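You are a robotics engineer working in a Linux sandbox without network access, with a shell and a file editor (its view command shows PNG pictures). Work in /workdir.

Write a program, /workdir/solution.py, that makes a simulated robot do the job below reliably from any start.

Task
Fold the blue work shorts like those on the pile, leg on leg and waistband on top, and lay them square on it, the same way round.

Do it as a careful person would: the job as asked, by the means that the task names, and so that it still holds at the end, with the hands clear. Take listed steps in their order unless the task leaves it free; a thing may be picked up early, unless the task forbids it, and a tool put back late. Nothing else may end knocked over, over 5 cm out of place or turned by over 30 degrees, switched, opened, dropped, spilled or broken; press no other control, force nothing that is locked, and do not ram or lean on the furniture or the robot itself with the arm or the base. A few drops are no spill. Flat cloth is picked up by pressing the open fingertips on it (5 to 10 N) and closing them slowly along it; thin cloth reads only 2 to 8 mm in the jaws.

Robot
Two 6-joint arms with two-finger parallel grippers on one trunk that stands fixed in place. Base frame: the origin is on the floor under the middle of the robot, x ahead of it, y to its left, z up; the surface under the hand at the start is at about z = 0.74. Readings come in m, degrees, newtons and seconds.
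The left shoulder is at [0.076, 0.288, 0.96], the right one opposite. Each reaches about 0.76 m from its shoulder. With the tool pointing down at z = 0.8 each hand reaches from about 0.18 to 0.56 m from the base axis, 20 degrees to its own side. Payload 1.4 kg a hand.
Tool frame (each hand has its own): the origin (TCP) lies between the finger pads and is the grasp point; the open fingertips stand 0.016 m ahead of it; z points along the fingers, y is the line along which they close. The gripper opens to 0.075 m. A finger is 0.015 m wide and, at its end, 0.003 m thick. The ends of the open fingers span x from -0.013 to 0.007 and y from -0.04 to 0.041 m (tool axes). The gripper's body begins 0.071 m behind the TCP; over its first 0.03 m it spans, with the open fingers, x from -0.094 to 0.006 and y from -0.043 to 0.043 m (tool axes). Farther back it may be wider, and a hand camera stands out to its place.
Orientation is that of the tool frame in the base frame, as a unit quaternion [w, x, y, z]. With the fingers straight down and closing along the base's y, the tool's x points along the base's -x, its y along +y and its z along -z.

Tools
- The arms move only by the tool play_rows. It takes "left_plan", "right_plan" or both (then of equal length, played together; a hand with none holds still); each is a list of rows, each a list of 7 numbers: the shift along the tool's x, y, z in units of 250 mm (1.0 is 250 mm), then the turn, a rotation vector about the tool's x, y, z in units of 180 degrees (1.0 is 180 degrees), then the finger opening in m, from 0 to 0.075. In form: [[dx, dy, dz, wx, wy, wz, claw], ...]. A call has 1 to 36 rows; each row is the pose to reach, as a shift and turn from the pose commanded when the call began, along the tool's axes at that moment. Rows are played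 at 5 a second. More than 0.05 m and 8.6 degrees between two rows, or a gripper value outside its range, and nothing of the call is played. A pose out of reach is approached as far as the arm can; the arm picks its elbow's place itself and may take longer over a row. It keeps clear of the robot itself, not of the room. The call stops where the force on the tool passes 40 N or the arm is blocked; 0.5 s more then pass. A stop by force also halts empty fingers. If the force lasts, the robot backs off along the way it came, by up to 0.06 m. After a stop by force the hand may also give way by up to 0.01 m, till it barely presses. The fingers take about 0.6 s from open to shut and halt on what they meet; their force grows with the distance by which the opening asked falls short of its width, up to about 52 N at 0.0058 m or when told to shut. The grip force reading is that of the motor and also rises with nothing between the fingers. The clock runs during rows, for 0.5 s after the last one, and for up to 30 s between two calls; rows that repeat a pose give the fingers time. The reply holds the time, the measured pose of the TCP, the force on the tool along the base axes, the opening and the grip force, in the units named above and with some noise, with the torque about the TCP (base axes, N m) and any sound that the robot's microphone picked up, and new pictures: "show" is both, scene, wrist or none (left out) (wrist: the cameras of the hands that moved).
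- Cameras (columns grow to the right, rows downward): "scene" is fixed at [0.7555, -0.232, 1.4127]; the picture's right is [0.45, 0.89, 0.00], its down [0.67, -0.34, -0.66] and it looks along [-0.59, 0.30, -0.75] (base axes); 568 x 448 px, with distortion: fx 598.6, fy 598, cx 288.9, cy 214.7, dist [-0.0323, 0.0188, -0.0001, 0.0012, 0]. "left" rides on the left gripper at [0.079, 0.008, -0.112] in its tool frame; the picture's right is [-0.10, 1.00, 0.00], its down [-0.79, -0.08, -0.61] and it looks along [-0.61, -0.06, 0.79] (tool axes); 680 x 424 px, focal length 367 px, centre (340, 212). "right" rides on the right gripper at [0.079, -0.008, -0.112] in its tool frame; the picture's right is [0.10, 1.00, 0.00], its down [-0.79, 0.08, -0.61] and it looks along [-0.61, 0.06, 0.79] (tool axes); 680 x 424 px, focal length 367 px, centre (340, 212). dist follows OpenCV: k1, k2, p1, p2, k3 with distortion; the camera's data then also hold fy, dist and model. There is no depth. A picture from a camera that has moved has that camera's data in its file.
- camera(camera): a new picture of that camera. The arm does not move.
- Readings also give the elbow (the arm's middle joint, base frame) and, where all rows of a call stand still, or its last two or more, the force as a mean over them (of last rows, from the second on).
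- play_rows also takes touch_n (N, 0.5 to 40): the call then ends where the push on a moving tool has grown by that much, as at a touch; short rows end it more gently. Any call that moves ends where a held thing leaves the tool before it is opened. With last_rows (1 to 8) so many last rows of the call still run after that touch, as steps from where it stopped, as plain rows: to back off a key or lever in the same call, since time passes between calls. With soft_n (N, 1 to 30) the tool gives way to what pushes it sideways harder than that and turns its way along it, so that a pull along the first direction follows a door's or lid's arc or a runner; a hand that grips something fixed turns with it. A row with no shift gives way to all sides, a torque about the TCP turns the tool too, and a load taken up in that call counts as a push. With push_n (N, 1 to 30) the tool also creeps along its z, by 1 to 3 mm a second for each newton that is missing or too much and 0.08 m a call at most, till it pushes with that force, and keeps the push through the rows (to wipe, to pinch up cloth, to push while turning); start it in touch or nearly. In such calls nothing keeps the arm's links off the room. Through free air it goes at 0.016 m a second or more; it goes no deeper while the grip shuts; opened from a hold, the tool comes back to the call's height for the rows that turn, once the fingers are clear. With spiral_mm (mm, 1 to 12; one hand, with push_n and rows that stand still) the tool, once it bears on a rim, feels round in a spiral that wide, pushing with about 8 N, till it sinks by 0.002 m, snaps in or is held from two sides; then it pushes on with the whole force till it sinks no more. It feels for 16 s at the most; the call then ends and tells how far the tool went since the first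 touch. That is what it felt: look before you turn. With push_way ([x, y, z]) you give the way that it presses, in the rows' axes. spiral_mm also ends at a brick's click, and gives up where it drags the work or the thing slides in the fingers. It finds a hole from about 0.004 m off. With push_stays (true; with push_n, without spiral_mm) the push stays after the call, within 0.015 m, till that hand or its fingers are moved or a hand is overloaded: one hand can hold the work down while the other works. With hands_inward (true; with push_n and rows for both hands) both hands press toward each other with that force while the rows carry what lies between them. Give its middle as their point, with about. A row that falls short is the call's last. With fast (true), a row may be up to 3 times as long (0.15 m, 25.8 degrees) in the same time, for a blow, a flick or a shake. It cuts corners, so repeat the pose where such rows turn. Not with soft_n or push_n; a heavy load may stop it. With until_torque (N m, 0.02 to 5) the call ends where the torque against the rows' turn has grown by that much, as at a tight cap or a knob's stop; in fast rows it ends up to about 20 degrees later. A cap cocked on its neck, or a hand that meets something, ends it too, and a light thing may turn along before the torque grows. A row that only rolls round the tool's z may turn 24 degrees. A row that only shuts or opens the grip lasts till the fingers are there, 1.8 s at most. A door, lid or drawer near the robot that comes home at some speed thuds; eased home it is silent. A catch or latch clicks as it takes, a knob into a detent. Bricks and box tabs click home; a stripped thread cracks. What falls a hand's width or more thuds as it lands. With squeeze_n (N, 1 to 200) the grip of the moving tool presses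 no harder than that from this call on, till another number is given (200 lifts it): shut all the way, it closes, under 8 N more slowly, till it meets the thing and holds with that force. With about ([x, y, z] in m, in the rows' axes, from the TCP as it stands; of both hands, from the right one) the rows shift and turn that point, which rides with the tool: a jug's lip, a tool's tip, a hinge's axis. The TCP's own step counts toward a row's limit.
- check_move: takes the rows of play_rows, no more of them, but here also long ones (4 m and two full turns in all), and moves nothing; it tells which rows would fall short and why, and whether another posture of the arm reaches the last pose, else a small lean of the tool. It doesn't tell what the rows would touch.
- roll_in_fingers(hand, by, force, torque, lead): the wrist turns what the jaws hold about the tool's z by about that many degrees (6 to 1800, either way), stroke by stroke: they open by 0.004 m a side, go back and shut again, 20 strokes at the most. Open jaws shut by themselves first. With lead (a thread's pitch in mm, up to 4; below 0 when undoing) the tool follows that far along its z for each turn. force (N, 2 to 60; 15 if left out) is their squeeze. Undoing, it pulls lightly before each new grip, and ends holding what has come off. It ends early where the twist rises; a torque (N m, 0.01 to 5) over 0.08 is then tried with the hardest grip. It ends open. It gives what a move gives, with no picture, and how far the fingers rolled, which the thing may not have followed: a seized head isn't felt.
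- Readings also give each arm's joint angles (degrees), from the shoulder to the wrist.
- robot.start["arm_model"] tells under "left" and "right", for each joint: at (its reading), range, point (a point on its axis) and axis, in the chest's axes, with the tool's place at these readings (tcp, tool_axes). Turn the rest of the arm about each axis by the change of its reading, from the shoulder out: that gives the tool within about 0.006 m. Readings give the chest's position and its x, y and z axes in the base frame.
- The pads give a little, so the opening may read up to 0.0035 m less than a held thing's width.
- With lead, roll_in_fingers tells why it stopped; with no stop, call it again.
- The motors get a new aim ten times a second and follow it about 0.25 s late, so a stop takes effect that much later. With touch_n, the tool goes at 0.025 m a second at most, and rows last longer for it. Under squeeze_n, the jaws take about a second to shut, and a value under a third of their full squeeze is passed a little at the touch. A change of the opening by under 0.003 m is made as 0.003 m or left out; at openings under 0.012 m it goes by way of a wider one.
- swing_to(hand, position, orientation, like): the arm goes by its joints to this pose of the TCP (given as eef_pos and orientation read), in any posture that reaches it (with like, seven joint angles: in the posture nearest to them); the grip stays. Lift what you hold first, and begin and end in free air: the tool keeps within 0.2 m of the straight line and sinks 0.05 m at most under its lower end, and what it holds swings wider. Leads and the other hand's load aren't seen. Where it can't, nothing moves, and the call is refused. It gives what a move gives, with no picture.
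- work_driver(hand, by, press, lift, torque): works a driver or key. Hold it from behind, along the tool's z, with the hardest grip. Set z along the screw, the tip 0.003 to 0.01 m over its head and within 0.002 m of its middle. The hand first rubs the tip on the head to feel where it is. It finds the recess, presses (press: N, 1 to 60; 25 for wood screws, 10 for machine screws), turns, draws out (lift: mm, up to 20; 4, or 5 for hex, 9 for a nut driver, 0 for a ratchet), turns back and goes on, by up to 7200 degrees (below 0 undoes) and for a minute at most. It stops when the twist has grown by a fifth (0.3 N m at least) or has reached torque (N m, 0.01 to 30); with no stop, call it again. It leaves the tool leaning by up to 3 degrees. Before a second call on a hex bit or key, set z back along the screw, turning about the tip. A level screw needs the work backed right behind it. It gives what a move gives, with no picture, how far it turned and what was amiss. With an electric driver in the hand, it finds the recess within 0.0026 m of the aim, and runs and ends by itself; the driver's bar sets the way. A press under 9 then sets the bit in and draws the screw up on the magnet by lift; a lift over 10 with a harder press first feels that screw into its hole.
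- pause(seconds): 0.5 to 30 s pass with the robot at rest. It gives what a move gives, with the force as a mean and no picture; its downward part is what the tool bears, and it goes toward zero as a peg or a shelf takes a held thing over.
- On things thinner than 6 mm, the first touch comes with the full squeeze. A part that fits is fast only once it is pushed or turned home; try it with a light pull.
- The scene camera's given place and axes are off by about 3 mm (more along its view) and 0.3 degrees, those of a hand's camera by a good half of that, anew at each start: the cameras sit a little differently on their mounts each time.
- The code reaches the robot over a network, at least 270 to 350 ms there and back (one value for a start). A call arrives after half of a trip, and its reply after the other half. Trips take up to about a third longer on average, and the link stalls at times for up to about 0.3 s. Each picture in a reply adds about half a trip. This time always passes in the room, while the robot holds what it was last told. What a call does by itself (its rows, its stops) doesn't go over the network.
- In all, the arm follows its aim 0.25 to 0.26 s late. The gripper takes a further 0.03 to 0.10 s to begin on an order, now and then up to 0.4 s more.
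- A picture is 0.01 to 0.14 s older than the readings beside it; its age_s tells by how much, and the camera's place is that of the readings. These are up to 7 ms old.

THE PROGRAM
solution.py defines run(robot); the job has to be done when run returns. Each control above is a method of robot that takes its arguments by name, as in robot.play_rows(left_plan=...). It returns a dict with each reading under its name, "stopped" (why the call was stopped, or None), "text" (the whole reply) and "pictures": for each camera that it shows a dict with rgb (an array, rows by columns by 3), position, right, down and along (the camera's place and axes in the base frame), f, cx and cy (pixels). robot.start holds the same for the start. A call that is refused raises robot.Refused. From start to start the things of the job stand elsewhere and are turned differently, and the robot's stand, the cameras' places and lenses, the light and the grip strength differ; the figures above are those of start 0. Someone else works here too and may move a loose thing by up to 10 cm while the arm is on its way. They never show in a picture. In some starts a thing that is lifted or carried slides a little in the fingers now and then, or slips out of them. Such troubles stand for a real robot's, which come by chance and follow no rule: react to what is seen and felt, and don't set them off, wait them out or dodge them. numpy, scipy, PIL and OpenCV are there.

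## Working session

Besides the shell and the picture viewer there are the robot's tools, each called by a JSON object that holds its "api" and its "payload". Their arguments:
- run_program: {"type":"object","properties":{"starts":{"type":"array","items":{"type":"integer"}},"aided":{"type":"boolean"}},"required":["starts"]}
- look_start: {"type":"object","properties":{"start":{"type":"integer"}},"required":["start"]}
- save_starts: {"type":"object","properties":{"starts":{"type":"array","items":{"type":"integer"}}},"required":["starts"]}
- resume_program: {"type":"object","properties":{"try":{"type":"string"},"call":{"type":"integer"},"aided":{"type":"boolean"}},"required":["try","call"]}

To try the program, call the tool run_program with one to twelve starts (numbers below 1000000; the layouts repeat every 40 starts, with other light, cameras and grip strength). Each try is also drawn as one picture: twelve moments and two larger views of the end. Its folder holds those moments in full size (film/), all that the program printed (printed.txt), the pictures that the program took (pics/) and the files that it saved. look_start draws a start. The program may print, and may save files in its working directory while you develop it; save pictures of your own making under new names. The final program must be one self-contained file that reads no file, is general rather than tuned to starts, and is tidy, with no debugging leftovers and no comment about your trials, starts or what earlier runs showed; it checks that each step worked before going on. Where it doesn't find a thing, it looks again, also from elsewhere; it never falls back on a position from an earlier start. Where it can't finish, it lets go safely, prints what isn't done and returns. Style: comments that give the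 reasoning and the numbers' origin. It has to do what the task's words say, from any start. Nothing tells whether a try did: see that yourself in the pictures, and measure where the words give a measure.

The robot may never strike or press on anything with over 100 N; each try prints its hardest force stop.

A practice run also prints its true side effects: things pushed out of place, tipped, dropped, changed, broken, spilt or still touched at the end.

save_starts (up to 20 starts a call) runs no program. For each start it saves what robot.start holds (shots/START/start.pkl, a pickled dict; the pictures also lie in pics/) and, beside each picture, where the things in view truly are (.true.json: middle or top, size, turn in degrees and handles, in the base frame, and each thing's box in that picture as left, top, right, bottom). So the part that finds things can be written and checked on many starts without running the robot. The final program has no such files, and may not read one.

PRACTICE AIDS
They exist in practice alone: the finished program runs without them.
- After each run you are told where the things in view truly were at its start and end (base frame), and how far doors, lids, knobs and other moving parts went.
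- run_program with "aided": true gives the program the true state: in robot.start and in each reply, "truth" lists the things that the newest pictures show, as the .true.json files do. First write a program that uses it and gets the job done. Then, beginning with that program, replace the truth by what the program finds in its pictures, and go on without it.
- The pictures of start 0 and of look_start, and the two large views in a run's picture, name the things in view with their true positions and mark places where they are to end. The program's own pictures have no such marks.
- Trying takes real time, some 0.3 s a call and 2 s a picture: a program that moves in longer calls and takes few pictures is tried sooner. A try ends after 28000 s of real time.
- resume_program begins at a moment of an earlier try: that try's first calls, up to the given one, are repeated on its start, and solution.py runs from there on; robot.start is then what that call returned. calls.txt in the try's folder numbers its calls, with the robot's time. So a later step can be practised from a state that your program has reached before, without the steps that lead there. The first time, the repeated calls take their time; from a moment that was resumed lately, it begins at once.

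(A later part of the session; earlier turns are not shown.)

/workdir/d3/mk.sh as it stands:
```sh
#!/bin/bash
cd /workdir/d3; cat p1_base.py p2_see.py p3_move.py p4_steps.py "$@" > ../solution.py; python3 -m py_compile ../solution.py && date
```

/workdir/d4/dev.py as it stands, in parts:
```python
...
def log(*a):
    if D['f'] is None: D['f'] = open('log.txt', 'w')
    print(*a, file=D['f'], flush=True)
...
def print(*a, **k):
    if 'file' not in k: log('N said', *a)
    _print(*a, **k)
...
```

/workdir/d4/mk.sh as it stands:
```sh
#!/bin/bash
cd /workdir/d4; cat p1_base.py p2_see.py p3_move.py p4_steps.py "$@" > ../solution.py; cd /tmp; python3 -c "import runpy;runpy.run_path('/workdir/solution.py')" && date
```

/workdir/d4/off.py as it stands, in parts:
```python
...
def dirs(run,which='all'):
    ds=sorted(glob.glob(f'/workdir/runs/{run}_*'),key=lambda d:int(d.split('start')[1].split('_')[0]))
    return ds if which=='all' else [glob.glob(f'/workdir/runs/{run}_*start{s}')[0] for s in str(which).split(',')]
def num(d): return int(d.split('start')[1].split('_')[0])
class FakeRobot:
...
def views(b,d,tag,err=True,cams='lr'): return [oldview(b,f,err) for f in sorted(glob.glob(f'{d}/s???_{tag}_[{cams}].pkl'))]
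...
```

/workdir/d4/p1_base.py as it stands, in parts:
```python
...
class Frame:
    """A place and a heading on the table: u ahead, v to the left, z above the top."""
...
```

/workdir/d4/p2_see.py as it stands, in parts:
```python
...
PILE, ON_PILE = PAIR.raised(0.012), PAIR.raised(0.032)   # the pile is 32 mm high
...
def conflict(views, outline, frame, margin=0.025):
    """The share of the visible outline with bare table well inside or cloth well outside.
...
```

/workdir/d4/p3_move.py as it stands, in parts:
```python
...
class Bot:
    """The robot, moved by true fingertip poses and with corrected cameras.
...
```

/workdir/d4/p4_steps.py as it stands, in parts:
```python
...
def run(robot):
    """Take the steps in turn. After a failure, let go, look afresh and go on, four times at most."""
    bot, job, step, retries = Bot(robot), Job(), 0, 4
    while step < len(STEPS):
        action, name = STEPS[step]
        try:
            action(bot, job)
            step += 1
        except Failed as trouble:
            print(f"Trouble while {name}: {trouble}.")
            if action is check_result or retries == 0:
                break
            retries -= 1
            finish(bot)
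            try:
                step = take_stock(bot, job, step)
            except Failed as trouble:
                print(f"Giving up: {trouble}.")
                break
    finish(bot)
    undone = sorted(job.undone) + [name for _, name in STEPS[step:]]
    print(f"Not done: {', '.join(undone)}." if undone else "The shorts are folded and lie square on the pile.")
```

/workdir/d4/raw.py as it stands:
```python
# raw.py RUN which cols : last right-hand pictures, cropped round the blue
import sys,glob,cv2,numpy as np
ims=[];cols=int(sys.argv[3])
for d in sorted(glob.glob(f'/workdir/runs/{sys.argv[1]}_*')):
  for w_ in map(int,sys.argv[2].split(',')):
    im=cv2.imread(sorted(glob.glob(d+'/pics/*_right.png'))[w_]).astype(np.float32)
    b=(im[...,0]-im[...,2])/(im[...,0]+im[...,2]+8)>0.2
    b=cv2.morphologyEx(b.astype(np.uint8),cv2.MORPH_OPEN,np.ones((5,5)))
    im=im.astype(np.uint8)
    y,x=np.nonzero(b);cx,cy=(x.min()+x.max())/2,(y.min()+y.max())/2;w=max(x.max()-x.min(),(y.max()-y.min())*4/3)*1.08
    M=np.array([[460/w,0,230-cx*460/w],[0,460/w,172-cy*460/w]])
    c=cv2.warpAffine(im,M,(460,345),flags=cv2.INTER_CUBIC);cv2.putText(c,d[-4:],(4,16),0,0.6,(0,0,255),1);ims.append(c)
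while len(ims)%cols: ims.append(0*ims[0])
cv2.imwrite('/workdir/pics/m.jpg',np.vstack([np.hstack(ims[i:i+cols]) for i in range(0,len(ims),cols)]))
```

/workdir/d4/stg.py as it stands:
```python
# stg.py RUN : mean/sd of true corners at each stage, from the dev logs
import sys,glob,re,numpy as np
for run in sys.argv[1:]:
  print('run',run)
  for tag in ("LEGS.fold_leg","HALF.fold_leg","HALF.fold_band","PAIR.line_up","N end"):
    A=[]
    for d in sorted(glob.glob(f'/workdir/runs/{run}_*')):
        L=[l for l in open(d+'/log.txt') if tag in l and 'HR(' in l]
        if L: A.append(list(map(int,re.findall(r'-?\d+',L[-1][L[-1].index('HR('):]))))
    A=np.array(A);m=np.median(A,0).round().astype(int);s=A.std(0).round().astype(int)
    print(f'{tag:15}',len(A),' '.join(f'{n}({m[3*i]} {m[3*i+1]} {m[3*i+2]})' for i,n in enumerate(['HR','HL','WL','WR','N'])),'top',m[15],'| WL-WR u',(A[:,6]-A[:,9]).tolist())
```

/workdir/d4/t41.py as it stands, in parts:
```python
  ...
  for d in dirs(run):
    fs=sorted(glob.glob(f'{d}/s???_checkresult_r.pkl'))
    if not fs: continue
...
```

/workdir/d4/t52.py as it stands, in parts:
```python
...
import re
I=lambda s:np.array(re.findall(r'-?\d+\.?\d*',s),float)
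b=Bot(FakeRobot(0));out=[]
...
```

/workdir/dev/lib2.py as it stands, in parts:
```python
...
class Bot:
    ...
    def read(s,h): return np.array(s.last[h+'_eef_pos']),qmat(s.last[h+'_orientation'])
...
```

{"api": "run_program", "payload": {"starts": [1046,1052,1059,1019,1065,1072,1075,115,1076,1018,1028,1034], "aided": true}}

```text
start 1046: the program ran to its end; ended at 223 s after 67 calls; force stops 0; side effects: none; picture: runs/043_start1046/film.png
truly, at the start (base frame, m): blue work shorts middle [0.426, 0.0, 0.743], its own corners (two of the hem, then the upper outer ends) [[0.685, -0.3, 0.746], [0.641, 0.333, 0.746], [0.171, 0.181, 0.747], [0.199, -0.211, 0.751]], the middle of its top edge [0.185, -0.017, 0.742], 100% lying open; folded blue shorts middle [0.388, -0.521, 0.764], turned -95.0 degrees; folded blue shorts middle [0.369, -0.514, 0.748], turned -98.0 degrees
truly, at the end (base frame, m): blue work shorts middle [0.378, -0.504, 0.782], its own corners (two of the hem, then the upper outer ends) [[0.436, -0.69, 0.771], [0.436, -0.674, 0.795], [0.523, -0.56, 0.774], [0.52, -0.569, 0.793]], the middle of its top edge [0.532, -0.382, 0.795], 31% lying open; folded blue shorts middle [0.388, -0.521, 0.764], turned -95.0 degrees; folded blue shorts middle [0.369, -0.514, 0.748], turned -98.0 degrees
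The shorts are folded and lie square on the pile.

start 1052: the program ran to its end; ended at 210 s after 67 calls; force stops 0; side effects: none; picture: runs/043_start1052/film.png
truly, at the start (base frame, m): blue work shorts middle [0.426, 0.05, 0.743], its own corners (two of the hem, then the upper outer ends) [[0.685, -0.25, 0.746], [0.641, 0.383, 0.746], [0.171, 0.231, 0.747], [0.199, -0.161, 0.751]], the middle of its top edge [0.185, 0.033, 0.742], 100% lying open; folded blue shorts middle [0.393, -0.484, 0.764], turned -71.0 degrees; folded blue shorts middle [0.37, -0.479, 0.748], turned -74.0 degrees
truly, at the end (base frame, m): blue work shorts middle [0.369, -0.473, 0.781], its own corners (two of the hem, then the upper outer ends) [[0.508, -0.602, 0.773], [0.504, -0.594, 0.796], [0.521, -0.466, 0.774], [0.518, -0.476, 0.788]], the middle of its top edge [0.452, -0.301, 0.792], 30% lying open; folded blue shorts middle [0.393, -0.484, 0.764], turned -71.0 degrees; folded blue shorts middle [0.37, -0.479, 0.748], turned -74.0 degrees
The shorts are folded and lie square on the pile.

start 1059: the program ran to its end; ended at 235 s after 69 calls; force stops 0; side effects: none; picture: runs/043_start1059/film.png
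truly, at the start (base frame, m): blue work shorts middle [0.476, -0.1, 0.743], its own corners (two of the hem, then the upper outer ends) [[0.735, -0.4, 0.746], [0.691, 0.233, 0.746], [0.221, 0.081, 0.747], [0.249, -0.311, 0.751]], the middle of its top edge [0.235, -0.117, 0.742], 100% lying open
truly, at the end (base frame, m): blue work shorts middle [0.459, -0.597, 0.782], its own corners (two of the hem, then the upper outer ends) [[0.469, -0.785, 0.774], [0.475, -0.778, 0.797], [0.587, -0.682, 0.779], [0.58, -0.698, 0.796]], the middle of its top edge [0.639, -0.524, 0.796], 31% lying open; folded blue shorts middle [0.466, -0.62, 0.764], turned -109.0 degrees; folded blue shorts middle [0.458, -0.604, 0.748], turned -112.0 degrees
The shorts are folded and lie square on the pile.

start 1019: the program ran to its end; ended at 221 s after 70 calls; force stops 0; side effects: none; picture: runs/043_start1019/film.png
truly, at the start (base frame, m): blue work shorts middle [0.476, -0.1, 0.743], its own corners (two of the hem, then the upper outer ends) [[0.735, -0.4, 0.746], [0.691, 0.233, 0.746], [0.221, 0.081, 0.747], [0.249, -0.311, 0.751]], the middle of its top edge [0.235, -0.117, 0.742], 100% lying open
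truly, at the end (base frame, m): blue work shorts middle [0.459, -0.605, 0.782], its own corners (two of the hem, then the upper outer ends) [[0.475, -0.794, 0.772], [0.474, -0.794, 0.782], [0.572, -0.704, 0.774], [0.579, -0.698, 0.799]], the middle of its top edge [0.638, -0.529, 0.786], 29% lying open; folded blue shorts middle [0.466, -0.62, 0.764], turned -109.0 degrees; folded blue shorts middle [0.458, -0.604, 0.748], turned -112.0 degrees
The shorts are folded and lie square on the pile.

start 1065: the program ran to its end; ended at 221 s after 67 calls; force stops 0; side effects: none; picture: runs/043_start1065/film.png
truly, at the start (base frame, m): blue work shorts middle [0.426, 0.0, 0.743], its own corners (two of the hem, then the upper outer ends) [[0.685, -0.3, 0.746], [0.641, 0.333, 0.746], [0.171, 0.181, 0.747], [0.199, -0.211, 0.751]], the middle of its top edge [0.185, -0.017, 0.742], 100% lying open; folded blue shorts middle [0.449, -0.497, 0.748], turned -114.0 degrees; folded blue shorts middle [0.454, -0.515, 0.764], turned -112.0 degrees
truly, at the end (base frame, m): blue work shorts middle [0.439, -0.489, 0.781], its own corners (two of the hem, then the upper outer ends) [[0.442, -0.68, 0.774], [0.444, -0.68, 0.79], [0.557, -0.586, 0.774], [0.562, -0.58, 0.796]], the middle of its top edge [0.622, -0.41, 0.788], 30% lying open; folded blue shorts middle [0.449, -0.497, 0.748], turned -114.0 degrees
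The shorts are folded and lie square on the pile.

start 1072: the program ran to its end; ended at 225 s after 69 calls; force stops 0; side effects: none; picture: runs/043_start1072/film.png
truly, at the start (base frame, m): blue work shorts middle [0.426, 0.1, 0.743], its own corners (two of the hem, then the upper outer ends) [[0.685, -0.2, 0.746], [0.641, 0.433, 0.746], [0.171, 0.281, 0.747], [0.199, -0.111, 0.751]], the middle of its top edge [0.185, 0.083, 0.742], 100% lying open; folded blue shorts middle [0.403, -0.397, 0.764], turned -91.0 degrees; folded blue shorts middle [0.383, -0.397, 0.748], turned -94.0 degrees
truly, at the end (base frame, m): blue work shorts middle [0.384, -0.38, 0.782], its own corners (two of the hem, then the upper outer ends) [[0.467, -0.553, 0.773], [0.466, -0.547, 0.793], [0.53, -0.428, 0.774], [0.522, -0.426, 0.802]], the middle of its top edge [0.522, -0.244, 0.789], 29% lying open; folded blue shorts middle [0.403, -0.397, 0.764], turned -91.0 degrees; folded blue shorts middle [0.383, -0.397, 0.748], turned -94.0 degrees
The shorts are folded and lie square on the pile.

start 1075: the program ran to its end; ended at 234 s after 69 calls; force stops 0; side effects: none; picture: runs/043_start1075/film.png
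truly, at the start (base frame, m): blue work shorts middle [0.476, -0.1, 0.743], its own corners (two of the hem, then the upper outer ends) [[0.735, -0.4, 0.746], [0.691, 0.233, 0.746], [0.221, 0.081, 0.747], [0.249, -0.311, 0.751]], the middle of its top edge [0.235, -0.117, 0.742], 100% lying open
truly, at the end (base frame, m): blue work shorts middle [0.403, -0.616, 0.781], its own corners (two of the hem, then the upper outer ends) [[0.512, -0.772, 0.771], [0.507, -0.768, 0.796], [0.553, -0.644, 0.774], [0.546, -0.651, 0.793]], the middle of its top edge [0.525, -0.471, 0.798], 30% lying open; folded blue shorts middle [0.413, -0.632, 0.764], turned -81.0 degrees; folded blue shorts middle [0.396, -0.631, 0.748], turned -83.0 degrees
The shorts are folded and lie square on the pile.

start 115: the program ran to its end; ended at 223 s after 69 calls; force stops 0; side effects: none; picture: runs/043_start115/film.png
truly, at the start (base frame, m): blue work shorts middle [0.476, -0.1, 0.743], its own corners (two of the hem, then the upper outer ends) [[0.735, -0.4, 0.746], [0.691, 0.233, 0.746], [0.221, 0.081, 0.747], [0.249, -0.311, 0.751]], the middle of its top edge [0.235, -0.117, 0.742], 100% lying open
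truly, at the end (base frame, m): blue work shorts middle [0.407, -0.619, 0.781], its own corners (two of the hem, then the upper outer ends) [[0.499, -0.778, 0.775], [0.507, -0.773, 0.796], [0.554, -0.655, 0.774], [0.562, -0.65, 0.796]], the middle of its top edge [0.539, -0.47, 0.791], 30% lying open; folded blue shorts middle [0.413, -0.632, 0.764], turned -81.0 degrees; folded blue shorts middle [0.396, -0.631, 0.748], turned -83.0 degrees
The shorts are folded and lie square on the pile.

start 1076: the program ran to its end; ended at 224 s after 69 calls; force stops 0; side effects: none; picture: runs/043_start1076/film.png
truly, at the start (base frame, m): blue work shorts middle [0.476, -0.1, 0.743], its own corners (two of the hem, then the upper outer ends) [[0.735, -0.4, 0.746], [0.691, 0.233, 0.746], [0.221, 0.081, 0.747], [0.249, -0.311, 0.751]], the middle of its top edge [0.235, -0.117, 0.742], 100% lying open
truly, at the end (base frame, m): blue work shorts middle [0.433, -0.622, 0.782], its own corners (two of the hem, then the upper outer ends) [[0.545, -0.778, 0.77], [0.539, -0.773, 0.791], [0.581, -0.643, 0.781], [0.571, -0.656, 0.803]], the middle of its top edge [0.552, -0.477, 0.799], 30% lying open; folded blue shorts middle [0.447, -0.63, 0.764], turned -79.0 degrees; folded blue shorts middle [0.43, -0.628, 0.748], turned -82.0 degrees
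The shorts are folded and lie square on the pile.

start 1018: the program ran to its end; ended at 216 s after 68 calls; force stops 0; side effects: none; picture: runs/043_start1018/film.png
truly, at the start (base frame, m): blue work shorts middle [0.442, 0.065, 0.743], its own corners (two of the hem, then the upper outer ends) [[0.714, -0.223, 0.747], [0.642, 0.407, 0.747], [0.179, 0.234, 0.747], [0.225, -0.156, 0.751]], the middle of its top edge [0.202, 0.037, 0.742], 100% lying open
truly, at the end (base frame, m): blue work shorts middle [0.382, -0.529, 0.782], its own corners (two of the hem, then the upper outer ends) [[0.512, -0.669, 0.772], [0.507, -0.67, 0.791], [0.535, -0.535, 0.775], [0.529, -0.538, 0.799]], the middle of its top edge [0.479, -0.363, 0.791], 30% lying open; folded blue shorts middle [0.405, -0.541, 0.764], turned -76.0 degrees; folded blue shorts middle [0.387, -0.538, 0.748], turned -79.0 degrees
The shorts are folded and lie square on the pile.

start 1028: the program ran to its end; ended at 220 s after 67 calls; force stops 0; side effects: none; picture: runs/043_start1028/film.png
truly, at the start (base frame, m): blue work shorts middle [0.476, -0.05, 0.743], its own corners (two of the hem, then the upper outer ends) [[0.735, -0.35, 0.746], [0.691, 0.283, 0.746], [0.221, 0.131, 0.747], [0.249, -0.261, 0.751]], the middle of its top edge [0.235, -0.067, 0.742], 100% lying open
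truly, at the end (base frame, m): blue work shorts middle [0.413, -0.55, 0.782], its own corners (two of the hem, then the upper outer ends) [[0.494, -0.727, 0.774], [0.49, -0.713, 0.797], [0.558, -0.582, 0.775], [0.556, -0.602, 0.798]], the middle of its top edge [0.549, -0.417, 0.797], 30% lying open; folded blue shorts middle [0.436, -0.575, 0.764], turned -91.0 degrees; folded blue shorts middle [0.416, -0.574, 0.748], turned -94.0 degrees
The shorts are folded and lie square on the pile.

start 1034: the program ran to its end; ended at 212 s after 67 calls; force stops 0; side effects: none; picture: runs/043_start1034/film.png
truly, at the start (base frame, m): blue work shorts middle [0.426, 0.05, 0.743], its own corners (two of the hem, then the upper outer ends) [[0.685, -0.25, 0.746], [0.641, 0.383, 0.746], [0.171, 0.231, 0.747], [0.199, -0.161, 0.751]], the middle of its top edge [0.185, 0.033, 0.742], 100% lying open; folded blue shorts middle [0.425, -0.456, 0.764], turned -86.0 degrees; folded blue shorts middle [0.406, -0.457, 0.748], turned -88.0 degrees
truly, at the end (base frame, m): blue work shorts middle [0.41, -0.443, 0.782], its own corners (two of the hem, then the upper outer ends) [[0.507, -0.613, 0.772], [0.499, -0.593, 0.803], [0.562, -0.465, 0.779], [0.55, -0.489, 0.791]], the middle of its top edge [0.534, -0.304, 0.799], 30% lying open; folded blue shorts middle [0.425, -0.456, 0.764], turned -86.0 degrees; folded blue shorts middle [0.406, -0.457, 0.748], turned -88.0 degrees
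The shorts are folded and lie square on the pile.
```

```bash
cd /workdir/d4; python3 stg.py 043; python3 reg2.py 043 | sed 's/pile.*start/start/; s/via.*->/->/'; for d in ../runs/043_*; do echo ${d##*start} $(grep -E "^N brush" $d/log.txt | sed 's/.*HR/HR/' | tail -1); done; python3 t52.py 043 | tail -1; python3 raw.py 043 -2,-1 6
```

```text
run 043
LEGS.fold_leg   12 HR(482 -321 4) HL(196 234 2) WL(30 -203 30) WR(14 -209 8) N(10 -22 14) top 31 | WL-WR u [8, 23, 12, 14, 12, 11, 19, 20, 7, 9, 12, 17]
HALF.fold_leg   12 HR(470 -320 3) HL(472 -260 31) WL(18 -194 28) WR(-2 -196 8) N(2 -6 16) top 32 | WL-WR u [15, 25, 20, 22, 15, 15, 26, 21, 14, 16, 14, 25]
HALF.fold_band  12 HR(471 -319 3) HL(476 -300 23) WL(18 -196 27) WR(0 -198 8) N(2 -8 16) top 28 | WL-WR u [13, 25, 20, 21, 15, 15, 26, 21, 13, 15, 16, 25]
PAIR.line_up    12 HR(190 -314 3) HL(195 -294 24) WL(264 -171 3) WR(257 -171 28) N(256 10 24) top 36 | WL-WR u [8, -1, 8, 12, 11, 8, 2, -4, 11, 9, 14, -3]
N end           12 HR(196 -306 32) HL(196 -300 56) WL(262 -176 34) WR(255 -184 56) N(256 1 54) top 65 | WL-WR u [6, -5, 1, 13, 3, 6, 2, -2, 8, 8, 12, -8]
 6 043 1046 start(209 79 36) own(-3 -4 0.7) -> (1 -2 -0.8) tp(0 3 0.4)
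12 043 1052 start(214 75 37) own(-1 2 -1.4) -> (-3 1 2.1) tp(3 -0 0.5)
18 043 1018 start(208 69 36) own(1 1 -0.7) -> (-2 -1 2.0) tp(2 -2 0.4)
19 043 1019 start(164 69 35) own(-4 8 -0.5) -> (0 -2 -2.5) tp(0 4 -0.1)
19 043 1059 start(160 72 34) own(-4 -1 0.0) -> (-3 2 -1.0) tp(1 3 0.2)
25 043 1065 start(171 74 36) own(-5 1 -0.4) -> (-9 4 0.1) tp(2 2 0.4)
28 043 1028 start(211 72 36) own(-2 4 0.5) -> (-9 -1 2.4) tp(2 -3 0.4)
32 043 1072 start(199 74 34) own(-1 3 -0.7) -> (-6 -1 0.2) tp(0 -2 -0.3)
34 043 1034 start(197 73 35) own(-7 4 0.7) -> (-4 -2 0.7) tp(-3 4 -0.3)
35 043 1075 start(192 75 35) own(-1 2 -1.0) -> (3 4 -2.3) tp(-4 3 -0.2)
35 043  115 start(188 76 34) own(1 -6 -1.0) -> (6 -1 -3.3) tp(-3 1 -0.0)
36 043 1076 start(202 73 36) own(1 0 -0.7) -> (6 -10 -2.4) tp(4 -2 0.9)
1018 HR(207 -303 32) HL(202 -303 51) WL(261 -178 35) WR(255 -180 59) N(247 2 51) top 65 C (7 -282 45) (207 -303 32) (249 3 41) (-3 -6 49)
1019 HR(196 -309 32) HL(195 -309 42) WL(258 -192 34) WR(263 -184 59) N(264 -5 46) top 66 C (196 -309 32) (264 -5 46) (7 4 42) (3 -274 51)
1028 HR(195 -305 34) HL(190 -291 57) WL(255 -158 35) WR(254 -178 58) N(242 6 57) top 68 C (2 -282 46) (195 -305 34) (243 13 49) (-10 -11 44)
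1034 HR(199 -309 32) HL(192 -289 63) WL(264 -166 39) WR(251 -189 51) N(248 -3 59) top 75 C (-1 -279 44) (199 -309 32) (251 4 42) (0 -7 44)
1046 HR(195 -311 31) HL(194 -296 55) WL(270 -174 34) WR(267 -183 53) N(262 4 55) top 63 C (195 -311 31) (264 7 46) (1 2 41) (4 -277 51)
1052 HR(206 -300 33) HL(204 -291 56) WL(261 -175 34) WR(255 -183 48) N(248 4 52) top 60 C (5 -280 44) (206 -300 33) (250 5 43) (-8 -1 40)
1059 HR(189 -302 34) HL(192 -294 57) WL(267 -166 39) WR(265 -184 56) N(264 -0 56) top 64 C (189 -302 34) (264 8 49) (1 4 49) (-1 -275 54)
1065 HR(185 -306 34) HL(187 -305 50) WL(256 -175 34) WR(258 -168 56) N(249 12 48) top 62 C (187 -305 50) (249 12 48) (-5 4 37) (-5 -272 52)
1072 HR(197 -308 33) HL(196 -302 53) WL(259 -182 34) WR(251 -180 62) N(248 2 49) top 67 C (-0 -277 45) (197 -308 33) (248 2 49) (-1 1 38)
1075 HR(202 -302 31) HL(198 -297 56) WL(263 -182 34) WR(255 -188 53) N(263 -7 58) top 62 C (-5 -266 48) (202 -302 31) (265 -4 48) (10 11 37)
1076 HR(206 -316 30) HL(201 -310 51) WL(265 -189 41) WR(253 -200 63) N(265 -21 59) top 73 C (-2 -280 50) (206 -316 30) (267 -16 49) (13 -2 38)
115 HR(190 -307 35) HL(199 -304 56) WL(264 -194 34) WR(272 -191 56) N(278 -9 51) top 65 C (-1 -272 51) (199 -304 56) (279 -11 41) (13 6 42)
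043 12 edge [-13. -11.  -8. -21. -32.] step [ 8  8 10 11 11 12 12 14 17 17 17 17] dW [19. -1.] dH [ 5. 18.] top [33 34 34 35 36 36 36 37 38 43 44 46]
```

View /workdir/pics/m.jpg

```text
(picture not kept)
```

```bash
cd /workdir/d4; diff old10/p4_033.py p4_steps.py; ls ../runs | cut -d_ -f1 | uniq -c | tail -3
```

```text
110c110
< def glide(bot, hand, start, end, turn=0.0, gap=0.07, force=10):
---
> def glide(bot, hand, start, end, turn=0.0, gap=0.07, force=10, height=0.008):
112c112
<     above, ways = gliding(bot, hand, start, end, heading, turn, gap, force, 0.008)
---
>     above, ways = gliding(bot, hand, start, end, heading, turn, gap, force, height)
208a209,210
>     This half becomes the inner layer of the next fold, whose way round is shorter; so that
>     it will not peep out then, it is laid on turned by 2.5 degrees about the crotch.
215c217
<     arc = [waist(0.022 - 0.018 * k, radius * np.cos(k * np.pi) - 0.006 * k, 0.014 + 0.7 * radius * np.sin(k * np.pi))
---
>     arc = [waist(0.022 - 0.011 * k, radius * np.cos(k * np.pi) - 0.018 * k, 0.014 + 0.7 * radius * np.sin(k * np.pi))
242c244,245
<     # The pinch has gathered a gap's width of cloth; 8 mm more make up for the slack.
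---
>     # The pinch has gathered a gap's width of cloth; 8 mm more make up for the slack, and
>     # the half's turn about the crotch moves the corner 12 mm ahead and 5 mm inward.
244c247
<     end = leg(LENGTH - inset, -HEM_WIDTH + gap - 0.008, 0.014)
---
>     end = leg(LENGTH - inset + 0.012, -HEM_WIDTH + gap - 0.008 + 0.005, 0.014)
369c372
< CORNER_END = (0.021, -0.258)      # the pinch gathers 50 mm of the edge, which unrolls toward u = 0
---
> CORNER_END = (0.019, -0.261)      # the pinch gathers 50 mm of the edge, which unrolls toward u = 0
416c419
<     bow = via + 0.6 * (end - via) + 0.55 * nearer * toward(pile.heading - 55)
---
>     bow = via + 0.6 * (end - via) + 0.28 * nearer * toward(pile.heading - 55)
434a438,446
> def smooth_top(bot, job):
>     """Stroke the top layer toward the waistband, as the pinch has drawn it back by about 1 cm.
> 
>     Under 4 N it follows a third of the stroke while the layers below stay. The pile and the
>     pressed pair stand 39 mm high.
>     """
>     glide(bot, "right", job.pile(0.195, -0.155), job.pile(0.227, -0.149), gap=0.0, force=4, height=0.039)
> 
> 
457a470
>          (smooth_top, "smoothing its top"),
      9 041
     10 042
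     12 043
```

```bash
cd /workdir/d4; cat >> t52.py <<'EOF'
A=np.array([o[2:] for o in out],float);A=A[~np.isnan(A).any(1)];step=A[:,2]-A[:,3];top=np.minimum(A[:,9],48)
print('n',len(A))
for nm,y in (('step',step),('top',top),('end top',np.minimum(A[:,10],76))):
    X=np.c_[np.ones(len(A)),A[:,5:9]-A[:,5:9].mean(0)];c,*_=np.linalg.lstsq(X,y,rcond=None);r=y-X@c;se=r.std()*np.sqrt(np.diag(np.linalg.inv(X.T@X)))
    print(nm,y.std().round(1),r.std().round(1),' '.join(f'{n}={a:.2f}({b:.2f})' for n,a,b in zip(['c','dWu','dWv','dHu','dHv'],c,se)))
for o in out:
    if o[0]=='043': print(o[1],np.round(o[2:7]),'dW',np.array(o[7:9]),'dH',np.array(o[9:11]),'top',np.array(o[11:13]),'mis',o[13])
EOF
python3 t52.py 031 034 036 038 039 040 041 042 043 2>&1 | tail -16
```

```text
n 81
step 3.2 2.1 c=13.71(0.23) dWu=-0.39(0.04) dWv=-0.26(0.04) dHu=-0.01(0.05) dHv=0.00(0.04)
top 4.2 3.8 c=35.85(0.43) dWu=0.25(0.08) dWv=0.01(0.07) dHu=-0.06(0.10) dHv=0.07(0.08)
end top 4.6 4.4 c=65.20(0.48) dWu=0.16(0.09) dWv=0.03(0.08) dHu=-0.20(0.11) dHv=0.13(0.09)
115 [-11. -10. -10. -22. -32.] dW [25. -4.] dH [10. 24.] top [36. 65.] mis -3.0
1018 [-21. -17. -13. -24. -33.] dW [13. -5.] dH [-1. 16.] top [34. 65.] mis 8.0
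1019 [-23. -17.  -9. -20. -31.] dW [25. -9.] dH [ 6. 12.] top [37. 66.] mis -1.0
1028 [-12. -12. -12. -19. -33.] dW [20.  9.] dH [ 3. 19.] top [44. 68.] mis 8.0
1034 [-11.  -9.  -9. -19. -33.] dW [21.  8.] dH [-1. 28.] top [46. 75.] mis 12.0
1046 [-11. -10.  -8. -19. -32.] dW [15.  6.] dH [ 3. 21.] top [35. 63.] mis 11.0
1052 [-15. -10.  -6. -23. -32.] dW [15. -2.] dH [12. 19.] top [33. 60.] mis 8.0
1059 [ -9.  -8. -12. -20. -32.] dW [26.  4.] dH [10. 23.] top [36. 64.] mis 2.0
1065 [ -7.  -8.  -6. -22. -33.] dW [ 21. -12.] dH [ 7. 12.] top [34. 62.] mis -4.0
1072 [ -9.  -9.  -3. -20. -29.] dW [13. -8.] dH [ 5. 13.] top [38. 67.] mis 11.0
1075 [-13. -10.  -6. -22. -30.] dW [15. -1.] dH [ 9. 16.] top [36. 62.] mis 9.0
1076 [-19. -13.  -6. -20. -33.] dW [16.  1.] dH [ 1. 18.] top [43. 73.] mis 14.0
```

```bash
cd /workdir/d4; cat > t53.py <<'EOF'
from off import *
import re
I=lambda s:np.array(re.findall(r'-?\d+\.?\d*',s),float)
b=Bot(FakeRobot(0))
for run in sys.argv[1:]:
  R=[]
  for d in dirs(run):
    L=open(d+'/log.txt').read().split('\n');G=lambda t:[l for l in L if l.startswith('N '+t)]
    if not G('end') or 'HR' not in G('end')[-1]: continue
    l=G('end')[-1];f=I(l[l.index('('):l.index(')')]);P=Frame(f[:2]/1000,f[2]);T=I(l[l.index('HR'):])[:15].reshape(5,3);C=I(G('c1')[-1][4:]).reshape(4,3);A=np.vstack([T,C])
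    off=np.abs(np.r_[A[:,0].min(),A[:,0].max()-262,A[:,1].min()+302,A[:,1].max()]).max()
    V=views(b,d,'checkresult',cams='r')[-2:]
    R.append((num(d),int(off),round(conflict(V,ON_PILE,P),2),round(conflict(V,ON_PILE,P,0.03),2),'ok' if 'square on' in G('said')[-1] else 'NO'))
  print(run,' '.join(f'{a}:{o}/{c}/{e}{"" if k=="ok" else "!"}' for a,o,c,e,k in R))
EOF
python3 t53.py 031 036 038 039 040 041 042 043
```

```text
031 12:8/0.0/0.0 75:13/0.05/0.01 92:10/0.0/0.0 115:10/0.0/0.0 154:12/0.0/0.0 1018:10/0.0/0.0 1019:10/0.0/0.0 1025:15/0.0/0.0 1028:14/0.0/0.0 1032:16/0.01/0.01 1034:11/0.0/0.0 1035:9/0.0/0.0
036 12:12/0.0/0.0 75:13/0.0/0.0 92:5/0.0/0.0 115:13/0.0/0.0 154:8/0.0/0.0 1018:10/0.0/0.0 1019:9/0.0/0.0 1025:11/0.0/0.0
038 1051:127/0.17/0.15! 1052:19/0.01/0.0 1065:75/0.16/0.13! 1072:33/0.02/0.0 1075:151/0.3/0.28! 1076:108/0.2/0.13!
039 1046:29/0.01/0.01 1051:14/0.0/0.0 1052:23/0.01/0.01 1059:16/0.0/0.0 1065:10/0.0/0.0 1066:10/0.0/0.0 1072:12/0.0/0.0 1075:7/0.0/0.0 1076:12/0.0/0.0
040 1046:14/0.01/0.0 1051:13/0.0/0.0 1052:15/0.01/0.01 1059:14/0.0/0.0 1065:6/0.0/0.0 1066:9/0.0/0.0 1072:12/0.01/0.0 1075:11/0.0/0.0 1076:11/0.0/0.0
041 1046:24/0.01/0.01 1051:18/0.0/0.0 1052:11/0.0/0.0 1059:16/0.0/0.0 1065:13/0.0/0.0 1066:9/0.0/0.0 1072:18/0.0/0.0 1075:12/0.01/0.0 1076:17/0.0/0.0
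042 12:8/0.0/0.01 75:15/0.0/0.0 1046:22/0.01/0.01 1051:10/0.0/0.0 1059:31/0.07/0.01! 1065:14/0.0/0.0 1066:3/0.0/0.0 1072:7/0.0/0.0 1075:11/0.0/0.0 1076:8/0.0/0.0
043 115:17/0.0/0.0 1018:3/0.0/0.0 1019:7/0.0/0.0 1028:13/0.0/0.0 1034:7/0.0/0.0 1046:9/0.0/0.0 1052:8/0.0/0.0 1059:8/0.0/0.0 1065:12/0.0/0.0 1072:6/0.0/0.01 1075:11/0.0/0.0 1076:14/0.0/0.0
```

```bash
cd /workdir/d4; python3 - <<'EOF'
s=open('p4_steps.py').read()
def rep(a,b):
    global s
    assert s.count(a)==1,a
    s=s.replace(a,b)
rep('''    This half becomes the inner layer of the next fold, whose way round is shorter; so that
    it will not peep out then, it is laid on turned by 2.5 degrees about the crotch.
''','''    As the inner layer of the next fold this half would peep out by 1 cm, so it is laid on
    turned by 2 degrees about the crotch, which puts the end 12 mm farther out.
''')
rep('0.022 - 0.011 * k','0.022 - 0.015 * k')
rep('''            if action is check_result or retries == 0:
                break
''','''            if action in (smooth_top, check_result) or retries == 0:
                break       # a pair that lies on the pile cannot be pinched without the one below
''')
open('p4_steps.py','w').write(s)
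EOF
./mk.sh; python3 dry.py 19,35,32,18 2>&1 | tail -12; awk 'length>120{print FILENAME": "FNR}' ../solution.py; wc -l ../solution.py; python3 -m pyflakes ../solution.py 2>&1 | head; mkdir -p old12; cp p4_steps.py old12/p4_044.py; cp ../solution.py old12/solution_044.py; diff old10/solution_033.py ../solution.py
```

```text
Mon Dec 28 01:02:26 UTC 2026
start 19
The shorts are folded and lie square on the pile.
  clock 212 0
start 35
The shorts are folded and lie square on the pile.
  clock 202 0
start 32
The shorts are folded and lie square on the pile.
  clock 207 0
start 18
The shorts are folded and lie square on the pile.
  clock 201 0
1136 ../solution.py
python3.13: No module named pyflakes
717c717
< def glide(bot, hand, start, end, turn=0.0, gap=0.07, force=10):
---
> def glide(bot, hand, start, end, turn=0.0, gap=0.07, force=10, height=0.008):
719c719
<     above, ways = gliding(bot, hand, start, end, heading, turn, gap, force, 0.008)
---
>     above, ways = gliding(bot, hand, start, end, heading, turn, gap, force, height)
815a816,817
>     As the inner layer of the next fold this half would peep out by 1 cm, so it is laid on
>     turned by 2 degrees about the crotch, which puts the end 12 mm farther out.
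822c824
<     arc = [waist(0.022 - 0.018 * k, radius * np.cos(k * np.pi) - 0.006 * k, 0.014 + 0.7 * radius * np.sin(k * np.pi))
---
>     arc = [waist(0.022 - 0.015 * k, radius * np.cos(k * np.pi) - 0.018 * k, 0.014 + 0.7 * radius * np.sin(k * np.pi))
849c851,852
<     # The pinch has gathered a gap's width of cloth; 8 mm more make up for the slack.
---
>     # The pinch has gathered a gap's width of cloth; 8 mm more make up for the slack, and
>     # the half's turn about the crotch moves the corner 12 mm ahead and 5 mm inward.
851c854
<     end = leg(LENGTH - inset, -HEM_WIDTH + gap - 0.008, 0.014)
---
>     end = leg(LENGTH - inset + 0.012, -HEM_WIDTH + gap - 0.008 + 0.005, 0.014)
976c979
< CORNER_END = (0.021, -0.258)      # the pinch gathers 50 mm of the edge, which unrolls toward u = 0
---
> CORNER_END = (0.019, -0.261)      # the pinch gathers 50 mm of the edge, which unrolls toward u = 0
1023c1026
<     bow = via + 0.6 * (end - via) + 0.55 * nearer * toward(pile.heading - 55)
---
>     bow = via + 0.6 * (end - via) + 0.28 * nearer * toward(pile.heading - 55)
1041a1045,1053
> def smooth_top(bot, job):
>     """Stroke the top layer toward the waistband, as the pinch has drawn it back by about 1 cm.
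> 
>     Under 4 N it follows a third of the stroke while the layers below stay. The pile and the
>     pressed pair stand 39 mm high.
>     """
>     glide(bot, "right", job.pile(0.195, -0.155), job.pile(0.227, -0.149), gap=0.0, force=4, height=0.039)
> 
> 
1064a1077
>          (smooth_top, "smoothing its top"),
1112,1113c1125,1126
<             if action is check_result or retries == 0:
<                 break
---
>             if action in (smooth_top, check_result) or retries == 0:
>                 break       # a pair that lies on the pile cannot be pinched without the one below
```

{"api": "run_program", "payload": {"starts": [1084,1085,1086,1087,1088,1089,1090,1091,1092,1093,1094,1095]}}

```text
start 1084: the program ran to its end; ended at 215 s after 67 calls; force stops 0; side effects: none; picture: runs/044_start1084/film.png
truly, at the start (base frame, m): blue work shorts middle [0.426, 0.0, 0.743], its own corners (two of the hem, then the upper outer ends) [[0.685, -0.3, 0.746], [0.641, 0.333, 0.746], [0.171, 0.181, 0.747], [0.199, -0.211, 0.751]], the middle of its top edge [0.185, -0.017, 0.742], 100% lying open; folded blue shorts middle [0.372, -0.513, 0.764], turned -93.0 degrees; folded blue shorts middle [0.351, -0.509, 0.748], turned -96.0 degrees
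truly, at the end (base frame, m): blue work shorts middle [0.354, -0.501, 0.782], its own corners (two of the hem, then the upper outer ends) [[0.414, -0.676, 0.774], [0.415, -0.671, 0.794], [0.499, -0.56, 0.774], [0.499, -0.554, 0.801]], the middle of its top edge [0.509, -0.373, 0.788], 30% lying open; folded blue shorts middle [0.372, -0.513, 0.764], turned -93.0 degrees; folded blue shorts middle [0.351, -0.509, 0.748], turned -96.0 degrees
The shorts are folded and lie square on the pile.

start 1085: the program ran to its end; ended at 223 s after 71 calls; force stops 0; side effects: none; picture: runs/044_start1085/film.png
truly, at the start (base frame, m): blue work shorts middle [0.426, -0.05, 0.743], its own corners (two of the hem, then the upper outer ends) [[0.685, -0.35, 0.746], [0.641, 0.283, 0.746], [0.171, 0.131, 0.747], [0.199, -0.261, 0.751]], the middle of its top edge [0.185, -0.067, 0.742], 100% lying open
truly, at the end (base frame, m): blue work shorts middle [0.363, -0.558, 0.782], its own corners (two of the hem, then the upper outer ends) [[0.496, -0.698, 0.77], [0.491, -0.691, 0.792], [0.512, -0.557, 0.781], [0.509, -0.563, 0.801]], the middle of its top edge [0.454, -0.39, 0.793], 30% lying open; folded blue shorts middle [0.382, -0.572, 0.764], turned -75.0 degrees; folded blue shorts middle [0.363, -0.568, 0.748], turned -77.0 degrees
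The shorts are folded and lie square on the pile.

start 1086: the program ran to its end; ended at 219 s after 67 calls; force stops 0; side effects: none; picture: runs/044_start1086/film.png
truly, at the start (base frame, m): blue work shorts middle [0.426, 0.0, 0.743], its own corners (two of the hem, then the upper outer ends) [[0.685, -0.3, 0.746], [0.641, 0.333, 0.746], [0.171, 0.181, 0.747], [0.199, -0.211, 0.751]], the middle of its top edge [0.185, -0.017, 0.742], 100% lying open; folded blue shorts middle [0.388, -0.521, 0.764], turned -95.0 degrees; folded blue shorts middle [0.369, -0.514, 0.748], turned -98.0 degrees
truly, at the end (base frame, m): blue work shorts middle [0.383, -0.501, 0.782], its own corners (two of the hem, then the upper outer ends) [[0.442, -0.686, 0.773], [0.441, -0.67, 0.797], [0.536, -0.545, 0.773], [0.523, -0.563, 0.792]], the middle of its top edge [0.534, -0.376, 0.797], 31% lying open; folded blue shorts middle [0.388, -0.521, 0.764], turned -95.0 degrees; folded blue shorts middle [0.369, -0.514, 0.748], turned -98.0 degrees
The shorts are folded and lie square on the pile.

start 1087: the program ran to its end; ended at 155 s after 46 calls; force stops 0; side effects: none; picture: runs/044_start1087/film.png
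truly, at the start (base frame, m): blue work shorts middle [0.426, 0.0, 0.743], its own corners (two of the hem, then the upper outer ends) [[0.685, -0.3, 0.746], [0.641, 0.333, 0.746], [0.171, 0.181, 0.747], [0.199, -0.211, 0.751]], the middle of its top edge [0.185, -0.017, 0.742], 100% lying open; folded blue shorts middle [0.412, -0.501, 0.764], turned -89.0 degrees; folded blue shorts middle [0.392, -0.504, 0.748], turned -91.0 degrees
truly, at the end (base frame, m): blue work shorts middle [0.487, 0.035, 0.753], its own corners (two of the hem, then the upper outer ends) [[0.623, -0.133, 0.743], [0.575, -0.131, 0.754], [0.562, 0.005, 0.768], [0.35, 0.055, 0.776]], the middle of its top edge [0.52, 0.133, 0.783], 30% lying open; folded blue shorts middle [0.412, -0.501, 0.764], turned -89.0 degrees; folded blue shorts middle [0.392, -0.504, 0.748], turned -91.0 degrees
Trouble while flattening the waistband: the pictures do not show the folded pair.
Giving up: the pictures show no stage of the folding to go on from.
Not done: flattening the waistband, sliding the pair to the pile, laying it on the pile, smoothing its top, getting it square.

start 1088: the program ran to its end; ended at 215 s after 67 calls; force stops 0; side effects: none; picture: runs/044_start1088/film.png
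truly, at the start (base frame, m): blue work shorts middle [0.476, 0.05, 0.743], its own corners (two of the hem, then the upper outer ends) [[0.735, -0.25, 0.746], [0.691, 0.383, 0.746], [0.221, 0.231, 0.747], [0.249, -0.161, 0.751]], the middle of its top edge [0.235, 0.033, 0.742], 100% lying open
truly, at the end (base frame, m): blue work shorts middle [0.419, -0.46, 0.781], its own corners (two of the hem, then the upper outer ends) [[0.54, -0.604, 0.773], [0.536, -0.603, 0.79], [0.573, -0.475, 0.774], [0.564, -0.478, 0.799]], the middle of its top edge [0.526, -0.301, 0.792], 30% lying open; folded blue shorts middle [0.441, -0.465, 0.764], turned -77.0 degrees; folded blue shorts middle [0.424, -0.463, 0.748], turned -80.0 degrees
The shorts are folded and lie square on the pile.

start 1089: the program ran to its end; ended at 216 s after 67 calls; force stops 0; side effects: none; picture: runs/044_start1089/film.png
truly, at the start (base frame, m): blue work shorts middle [0.426, 0.0, 0.743], its own corners (two of the hem, then the upper outer ends) [[0.685, -0.3, 0.746], [0.641, 0.333, 0.746], [0.171, 0.181, 0.747], [0.199, -0.211, 0.751]], the middle of its top edge [0.185, -0.017, 0.742], 100% lying open; folded blue shorts middle [0.402, -0.512, 0.764], turned -90.0 degrees; folded blue shorts middle [0.382, -0.513, 0.748], turned -93.0 degrees
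truly, at the end (base frame, m): blue work shorts middle [0.38, -0.495, 0.782], its own corners (two of the hem, then the upper outer ends) [[0.462, -0.667, 0.774], [0.46, -0.665, 0.794], [0.526, -0.536, 0.775], [0.522, -0.535, 0.8]], the middle of its top edge [0.515, -0.354, 0.788], 30% lying open; folded blue shorts middle [0.402, -0.512, 0.764], turned -90.0 degrees; folded blue shorts middle [0.382, -0.513, 0.748], turned -93.0 degrees
The shorts are folded and lie square on the pile.

start 1090: the program ran to its end; ended at 228 s after 69 calls; force stops 0; side effects: none; picture: runs/044_start1090/film.png
truly, at the start (base frame, m): blue work shorts middle [0.426, -0.1, 0.743], its own corners (two of the hem, then the upper outer ends) [[0.685, -0.4, 0.746], [0.641, 0.233, 0.746], [0.171, 0.081, 0.747], [0.199, -0.311, 0.751]], the middle of its top edge [0.185, -0.117, 0.742], 100% lying open; folded blue shorts middle [0.395, -0.617, 0.764], turned -88.0 degrees; folded blue shorts middle [0.376, -0.619, 0.748], turned -90.0 degrees
truly, at the end (base frame, m): blue work shorts middle [0.379, -0.601, 0.782], its own corners (two of the hem, then the upper outer ends) [[0.472, -0.769, 0.774], [0.468, -0.761, 0.794], [0.527, -0.629, 0.776], [0.523, -0.642, 0.803]], the middle of its top edge [0.508, -0.461, 0.793], 30% lying open; folded blue shorts middle [0.395, -0.617, 0.764], turned -88.0 degrees; folded blue shorts middle [0.376, -0.619, 0.748], turned -90.0 degrees
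The shorts are folded and lie square on the pile.

start 1091: the program ran to its end; ended at 215 s after 67 calls; force stops 0; side effects: none; picture: runs/044_start1091/film.png
truly, at the start (base frame, m): blue work shorts middle [0.426, 0.05, 0.743], its own corners (two of the hem, then the upper outer ends) [[0.685, -0.25, 0.746], [0.641, 0.383, 0.746], [0.171, 0.231, 0.747], [0.199, -0.161, 0.751]], the middle of its top edge [0.185, 0.033, 0.742], 100% lying open; folded blue shorts middle [0.333, -0.494, 0.764], turned -89.0 degrees; folded blue shorts middle [0.313, -0.497, 0.748], turned -92.0 degrees
truly, at the end (base frame, m): blue work shorts middle [0.317, -0.479, 0.781], its own corners (two of the hem, then the upper outer ends) [[0.406, -0.651, 0.772], [0.403, -0.644, 0.795], [0.466, -0.519, 0.774], [0.459, -0.524, 0.799]], the middle of its top edge [0.451, -0.341, 0.792], 30% lying open; folded blue shorts middle [0.332, -0.494, 0.764], turned -89.0 degrees; folded blue shorts middle [0.313, -0.497, 0.748], turned -92.0 degrees
The shorts are folded and lie square on the pile.

start 1092: the program ran to its end; ended at 226 s after 67 calls; force stops 0; side effects: none; picture: runs/044_start1092/film.png
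truly, at the start (base frame, m): blue work shorts middle [0.426, 0.05, 0.743], its own corners (two of the hem, then the upper outer ends) [[0.685, -0.25, 0.746], [0.641, 0.383, 0.746], [0.171, 0.231, 0.747], [0.199, -0.161, 0.751]], the middle of its top edge [0.185, 0.033, 0.742], 100% lying open
truly, at the end (base frame, m): blue work shorts middle [0.369, -0.475, 0.782], its own corners (two of the hem, then the upper outer ends) [[0.509, -0.606, 0.772], [0.495, -0.586, 0.806], [0.522, -0.468, 0.774], [0.516, -0.473, 0.799]], the middle of its top edge [0.453, -0.303, 0.792], 30% lying open; folded blue shorts middle [0.393, -0.484, 0.764], turned -71.0 degrees; folded blue shorts middle [0.37, -0.479, 0.748], turned -74.0 degrees
The shorts are folded and lie square on the pile.

start 1093: the program ran to its end; ended at 215 s after 67 calls; force stops 0; side effects: none; picture: runs/044_start1093/film.png
truly, at the start (base frame, m): blue work shorts middle [0.426, 0.0, 0.743], its own corners (two of the hem, then the upper outer ends) [[0.685, -0.3, 0.746], [0.641, 0.333, 0.746], [0.171, 0.181, 0.747], [0.199, -0.211, 0.751]], the middle of its top edge [0.185, -0.017, 0.742], 100% lying open; folded blue shorts middle [0.4, -0.506, 0.764], turned -89.0 degrees; folded blue shorts middle [0.38, -0.509, 0.748], turned -92.0 degrees
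truly, at the end (base frame, m): blue work shorts middle [0.384, -0.489, 0.781], its own corners (two of the hem, then the upper outer ends) [[0.462, -0.657, 0.774], [0.459, -0.659, 0.79], [0.535, -0.535, 0.774], [0.534, -0.523, 0.799]], the middle of its top edge [0.523, -0.345, 0.784], 30% lying open; folded blue shorts middle [0.4, -0.506, 0.764], turned -89.0 degrees; folded blue shorts middle [0.38, -0.509, 0.748], turned -92.0 degrees
The shorts are folded and lie square on the pile.

start 1094: the program ran to its end; ended at 223 s after 69 calls; force stops 0; side effects: none; picture: runs/044_start1094/film.png
truly, at the start (base frame, m): blue work shorts middle [0.476, 0.1, 0.743], its own corners (two of the hem, then the upper outer ends) [[0.735, -0.2, 0.746], [0.691, 0.433, 0.746], [0.221, 0.281, 0.747], [0.249, -0.111, 0.751]], the middle of its top edge [0.235, 0.083, 0.742], 100% lying open
truly, at the end (base frame, m): blue work shorts middle [0.432, -0.402, 0.782], its own corners (two of the hem, then the upper outer ends) [[0.563, -0.539, 0.773], [0.564, -0.54, 0.79], [0.582, -0.408, 0.775], [0.578, -0.402, 0.801]], the middle of its top edge [0.523, -0.232, 0.787], 30% lying open; folded blue shorts middle [0.453, -0.412, 0.764], turned -73.0 degrees; folded blue shorts middle [0.432, -0.407, 0.748], turned -76.0 degrees
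The shorts are folded and lie square on the pile.

start 1095: the program ran to its end; ended at 216 s after 67 calls; force stops 0; side effects: none; picture: runs/044_start1095/film.png
truly, at the start (base frame, m): blue work shorts middle [0.426, -0.05, 0.743], its own corners (two of the hem, then the upper outer ends) [[0.685, -0.35, 0.746], [0.641, 0.283, 0.746], [0.171, 0.131, 0.747], [0.199, -0.261, 0.751]], the middle of its top edge [0.185, -0.067, 0.742], 100% lying open; folded blue shorts middle [0.397, -0.581, 0.764], turned -72.0 degrees; folded blue shorts middle [0.375, -0.576, 0.748], turned -75.0 degrees
truly, at the end (base frame, m): blue work shorts middle [0.389, -0.563, 0.781], its own corners (two of the hem, then the upper outer ends) [[0.509, -0.711, 0.773], [0.504, -0.703, 0.795], [0.545, -0.56, 0.772], [0.546, -0.568, 0.799]], the middle of its top edge [0.489, -0.391, 0.794], 31% lying open; folded blue shorts middle [0.397, -0.581, 0.764], turned -72.0 degrees; folded blue shorts middle [0.375, -0.576, 0.748], turned -75.0 degrees
The shorts are folded and lie square on the pile.
```

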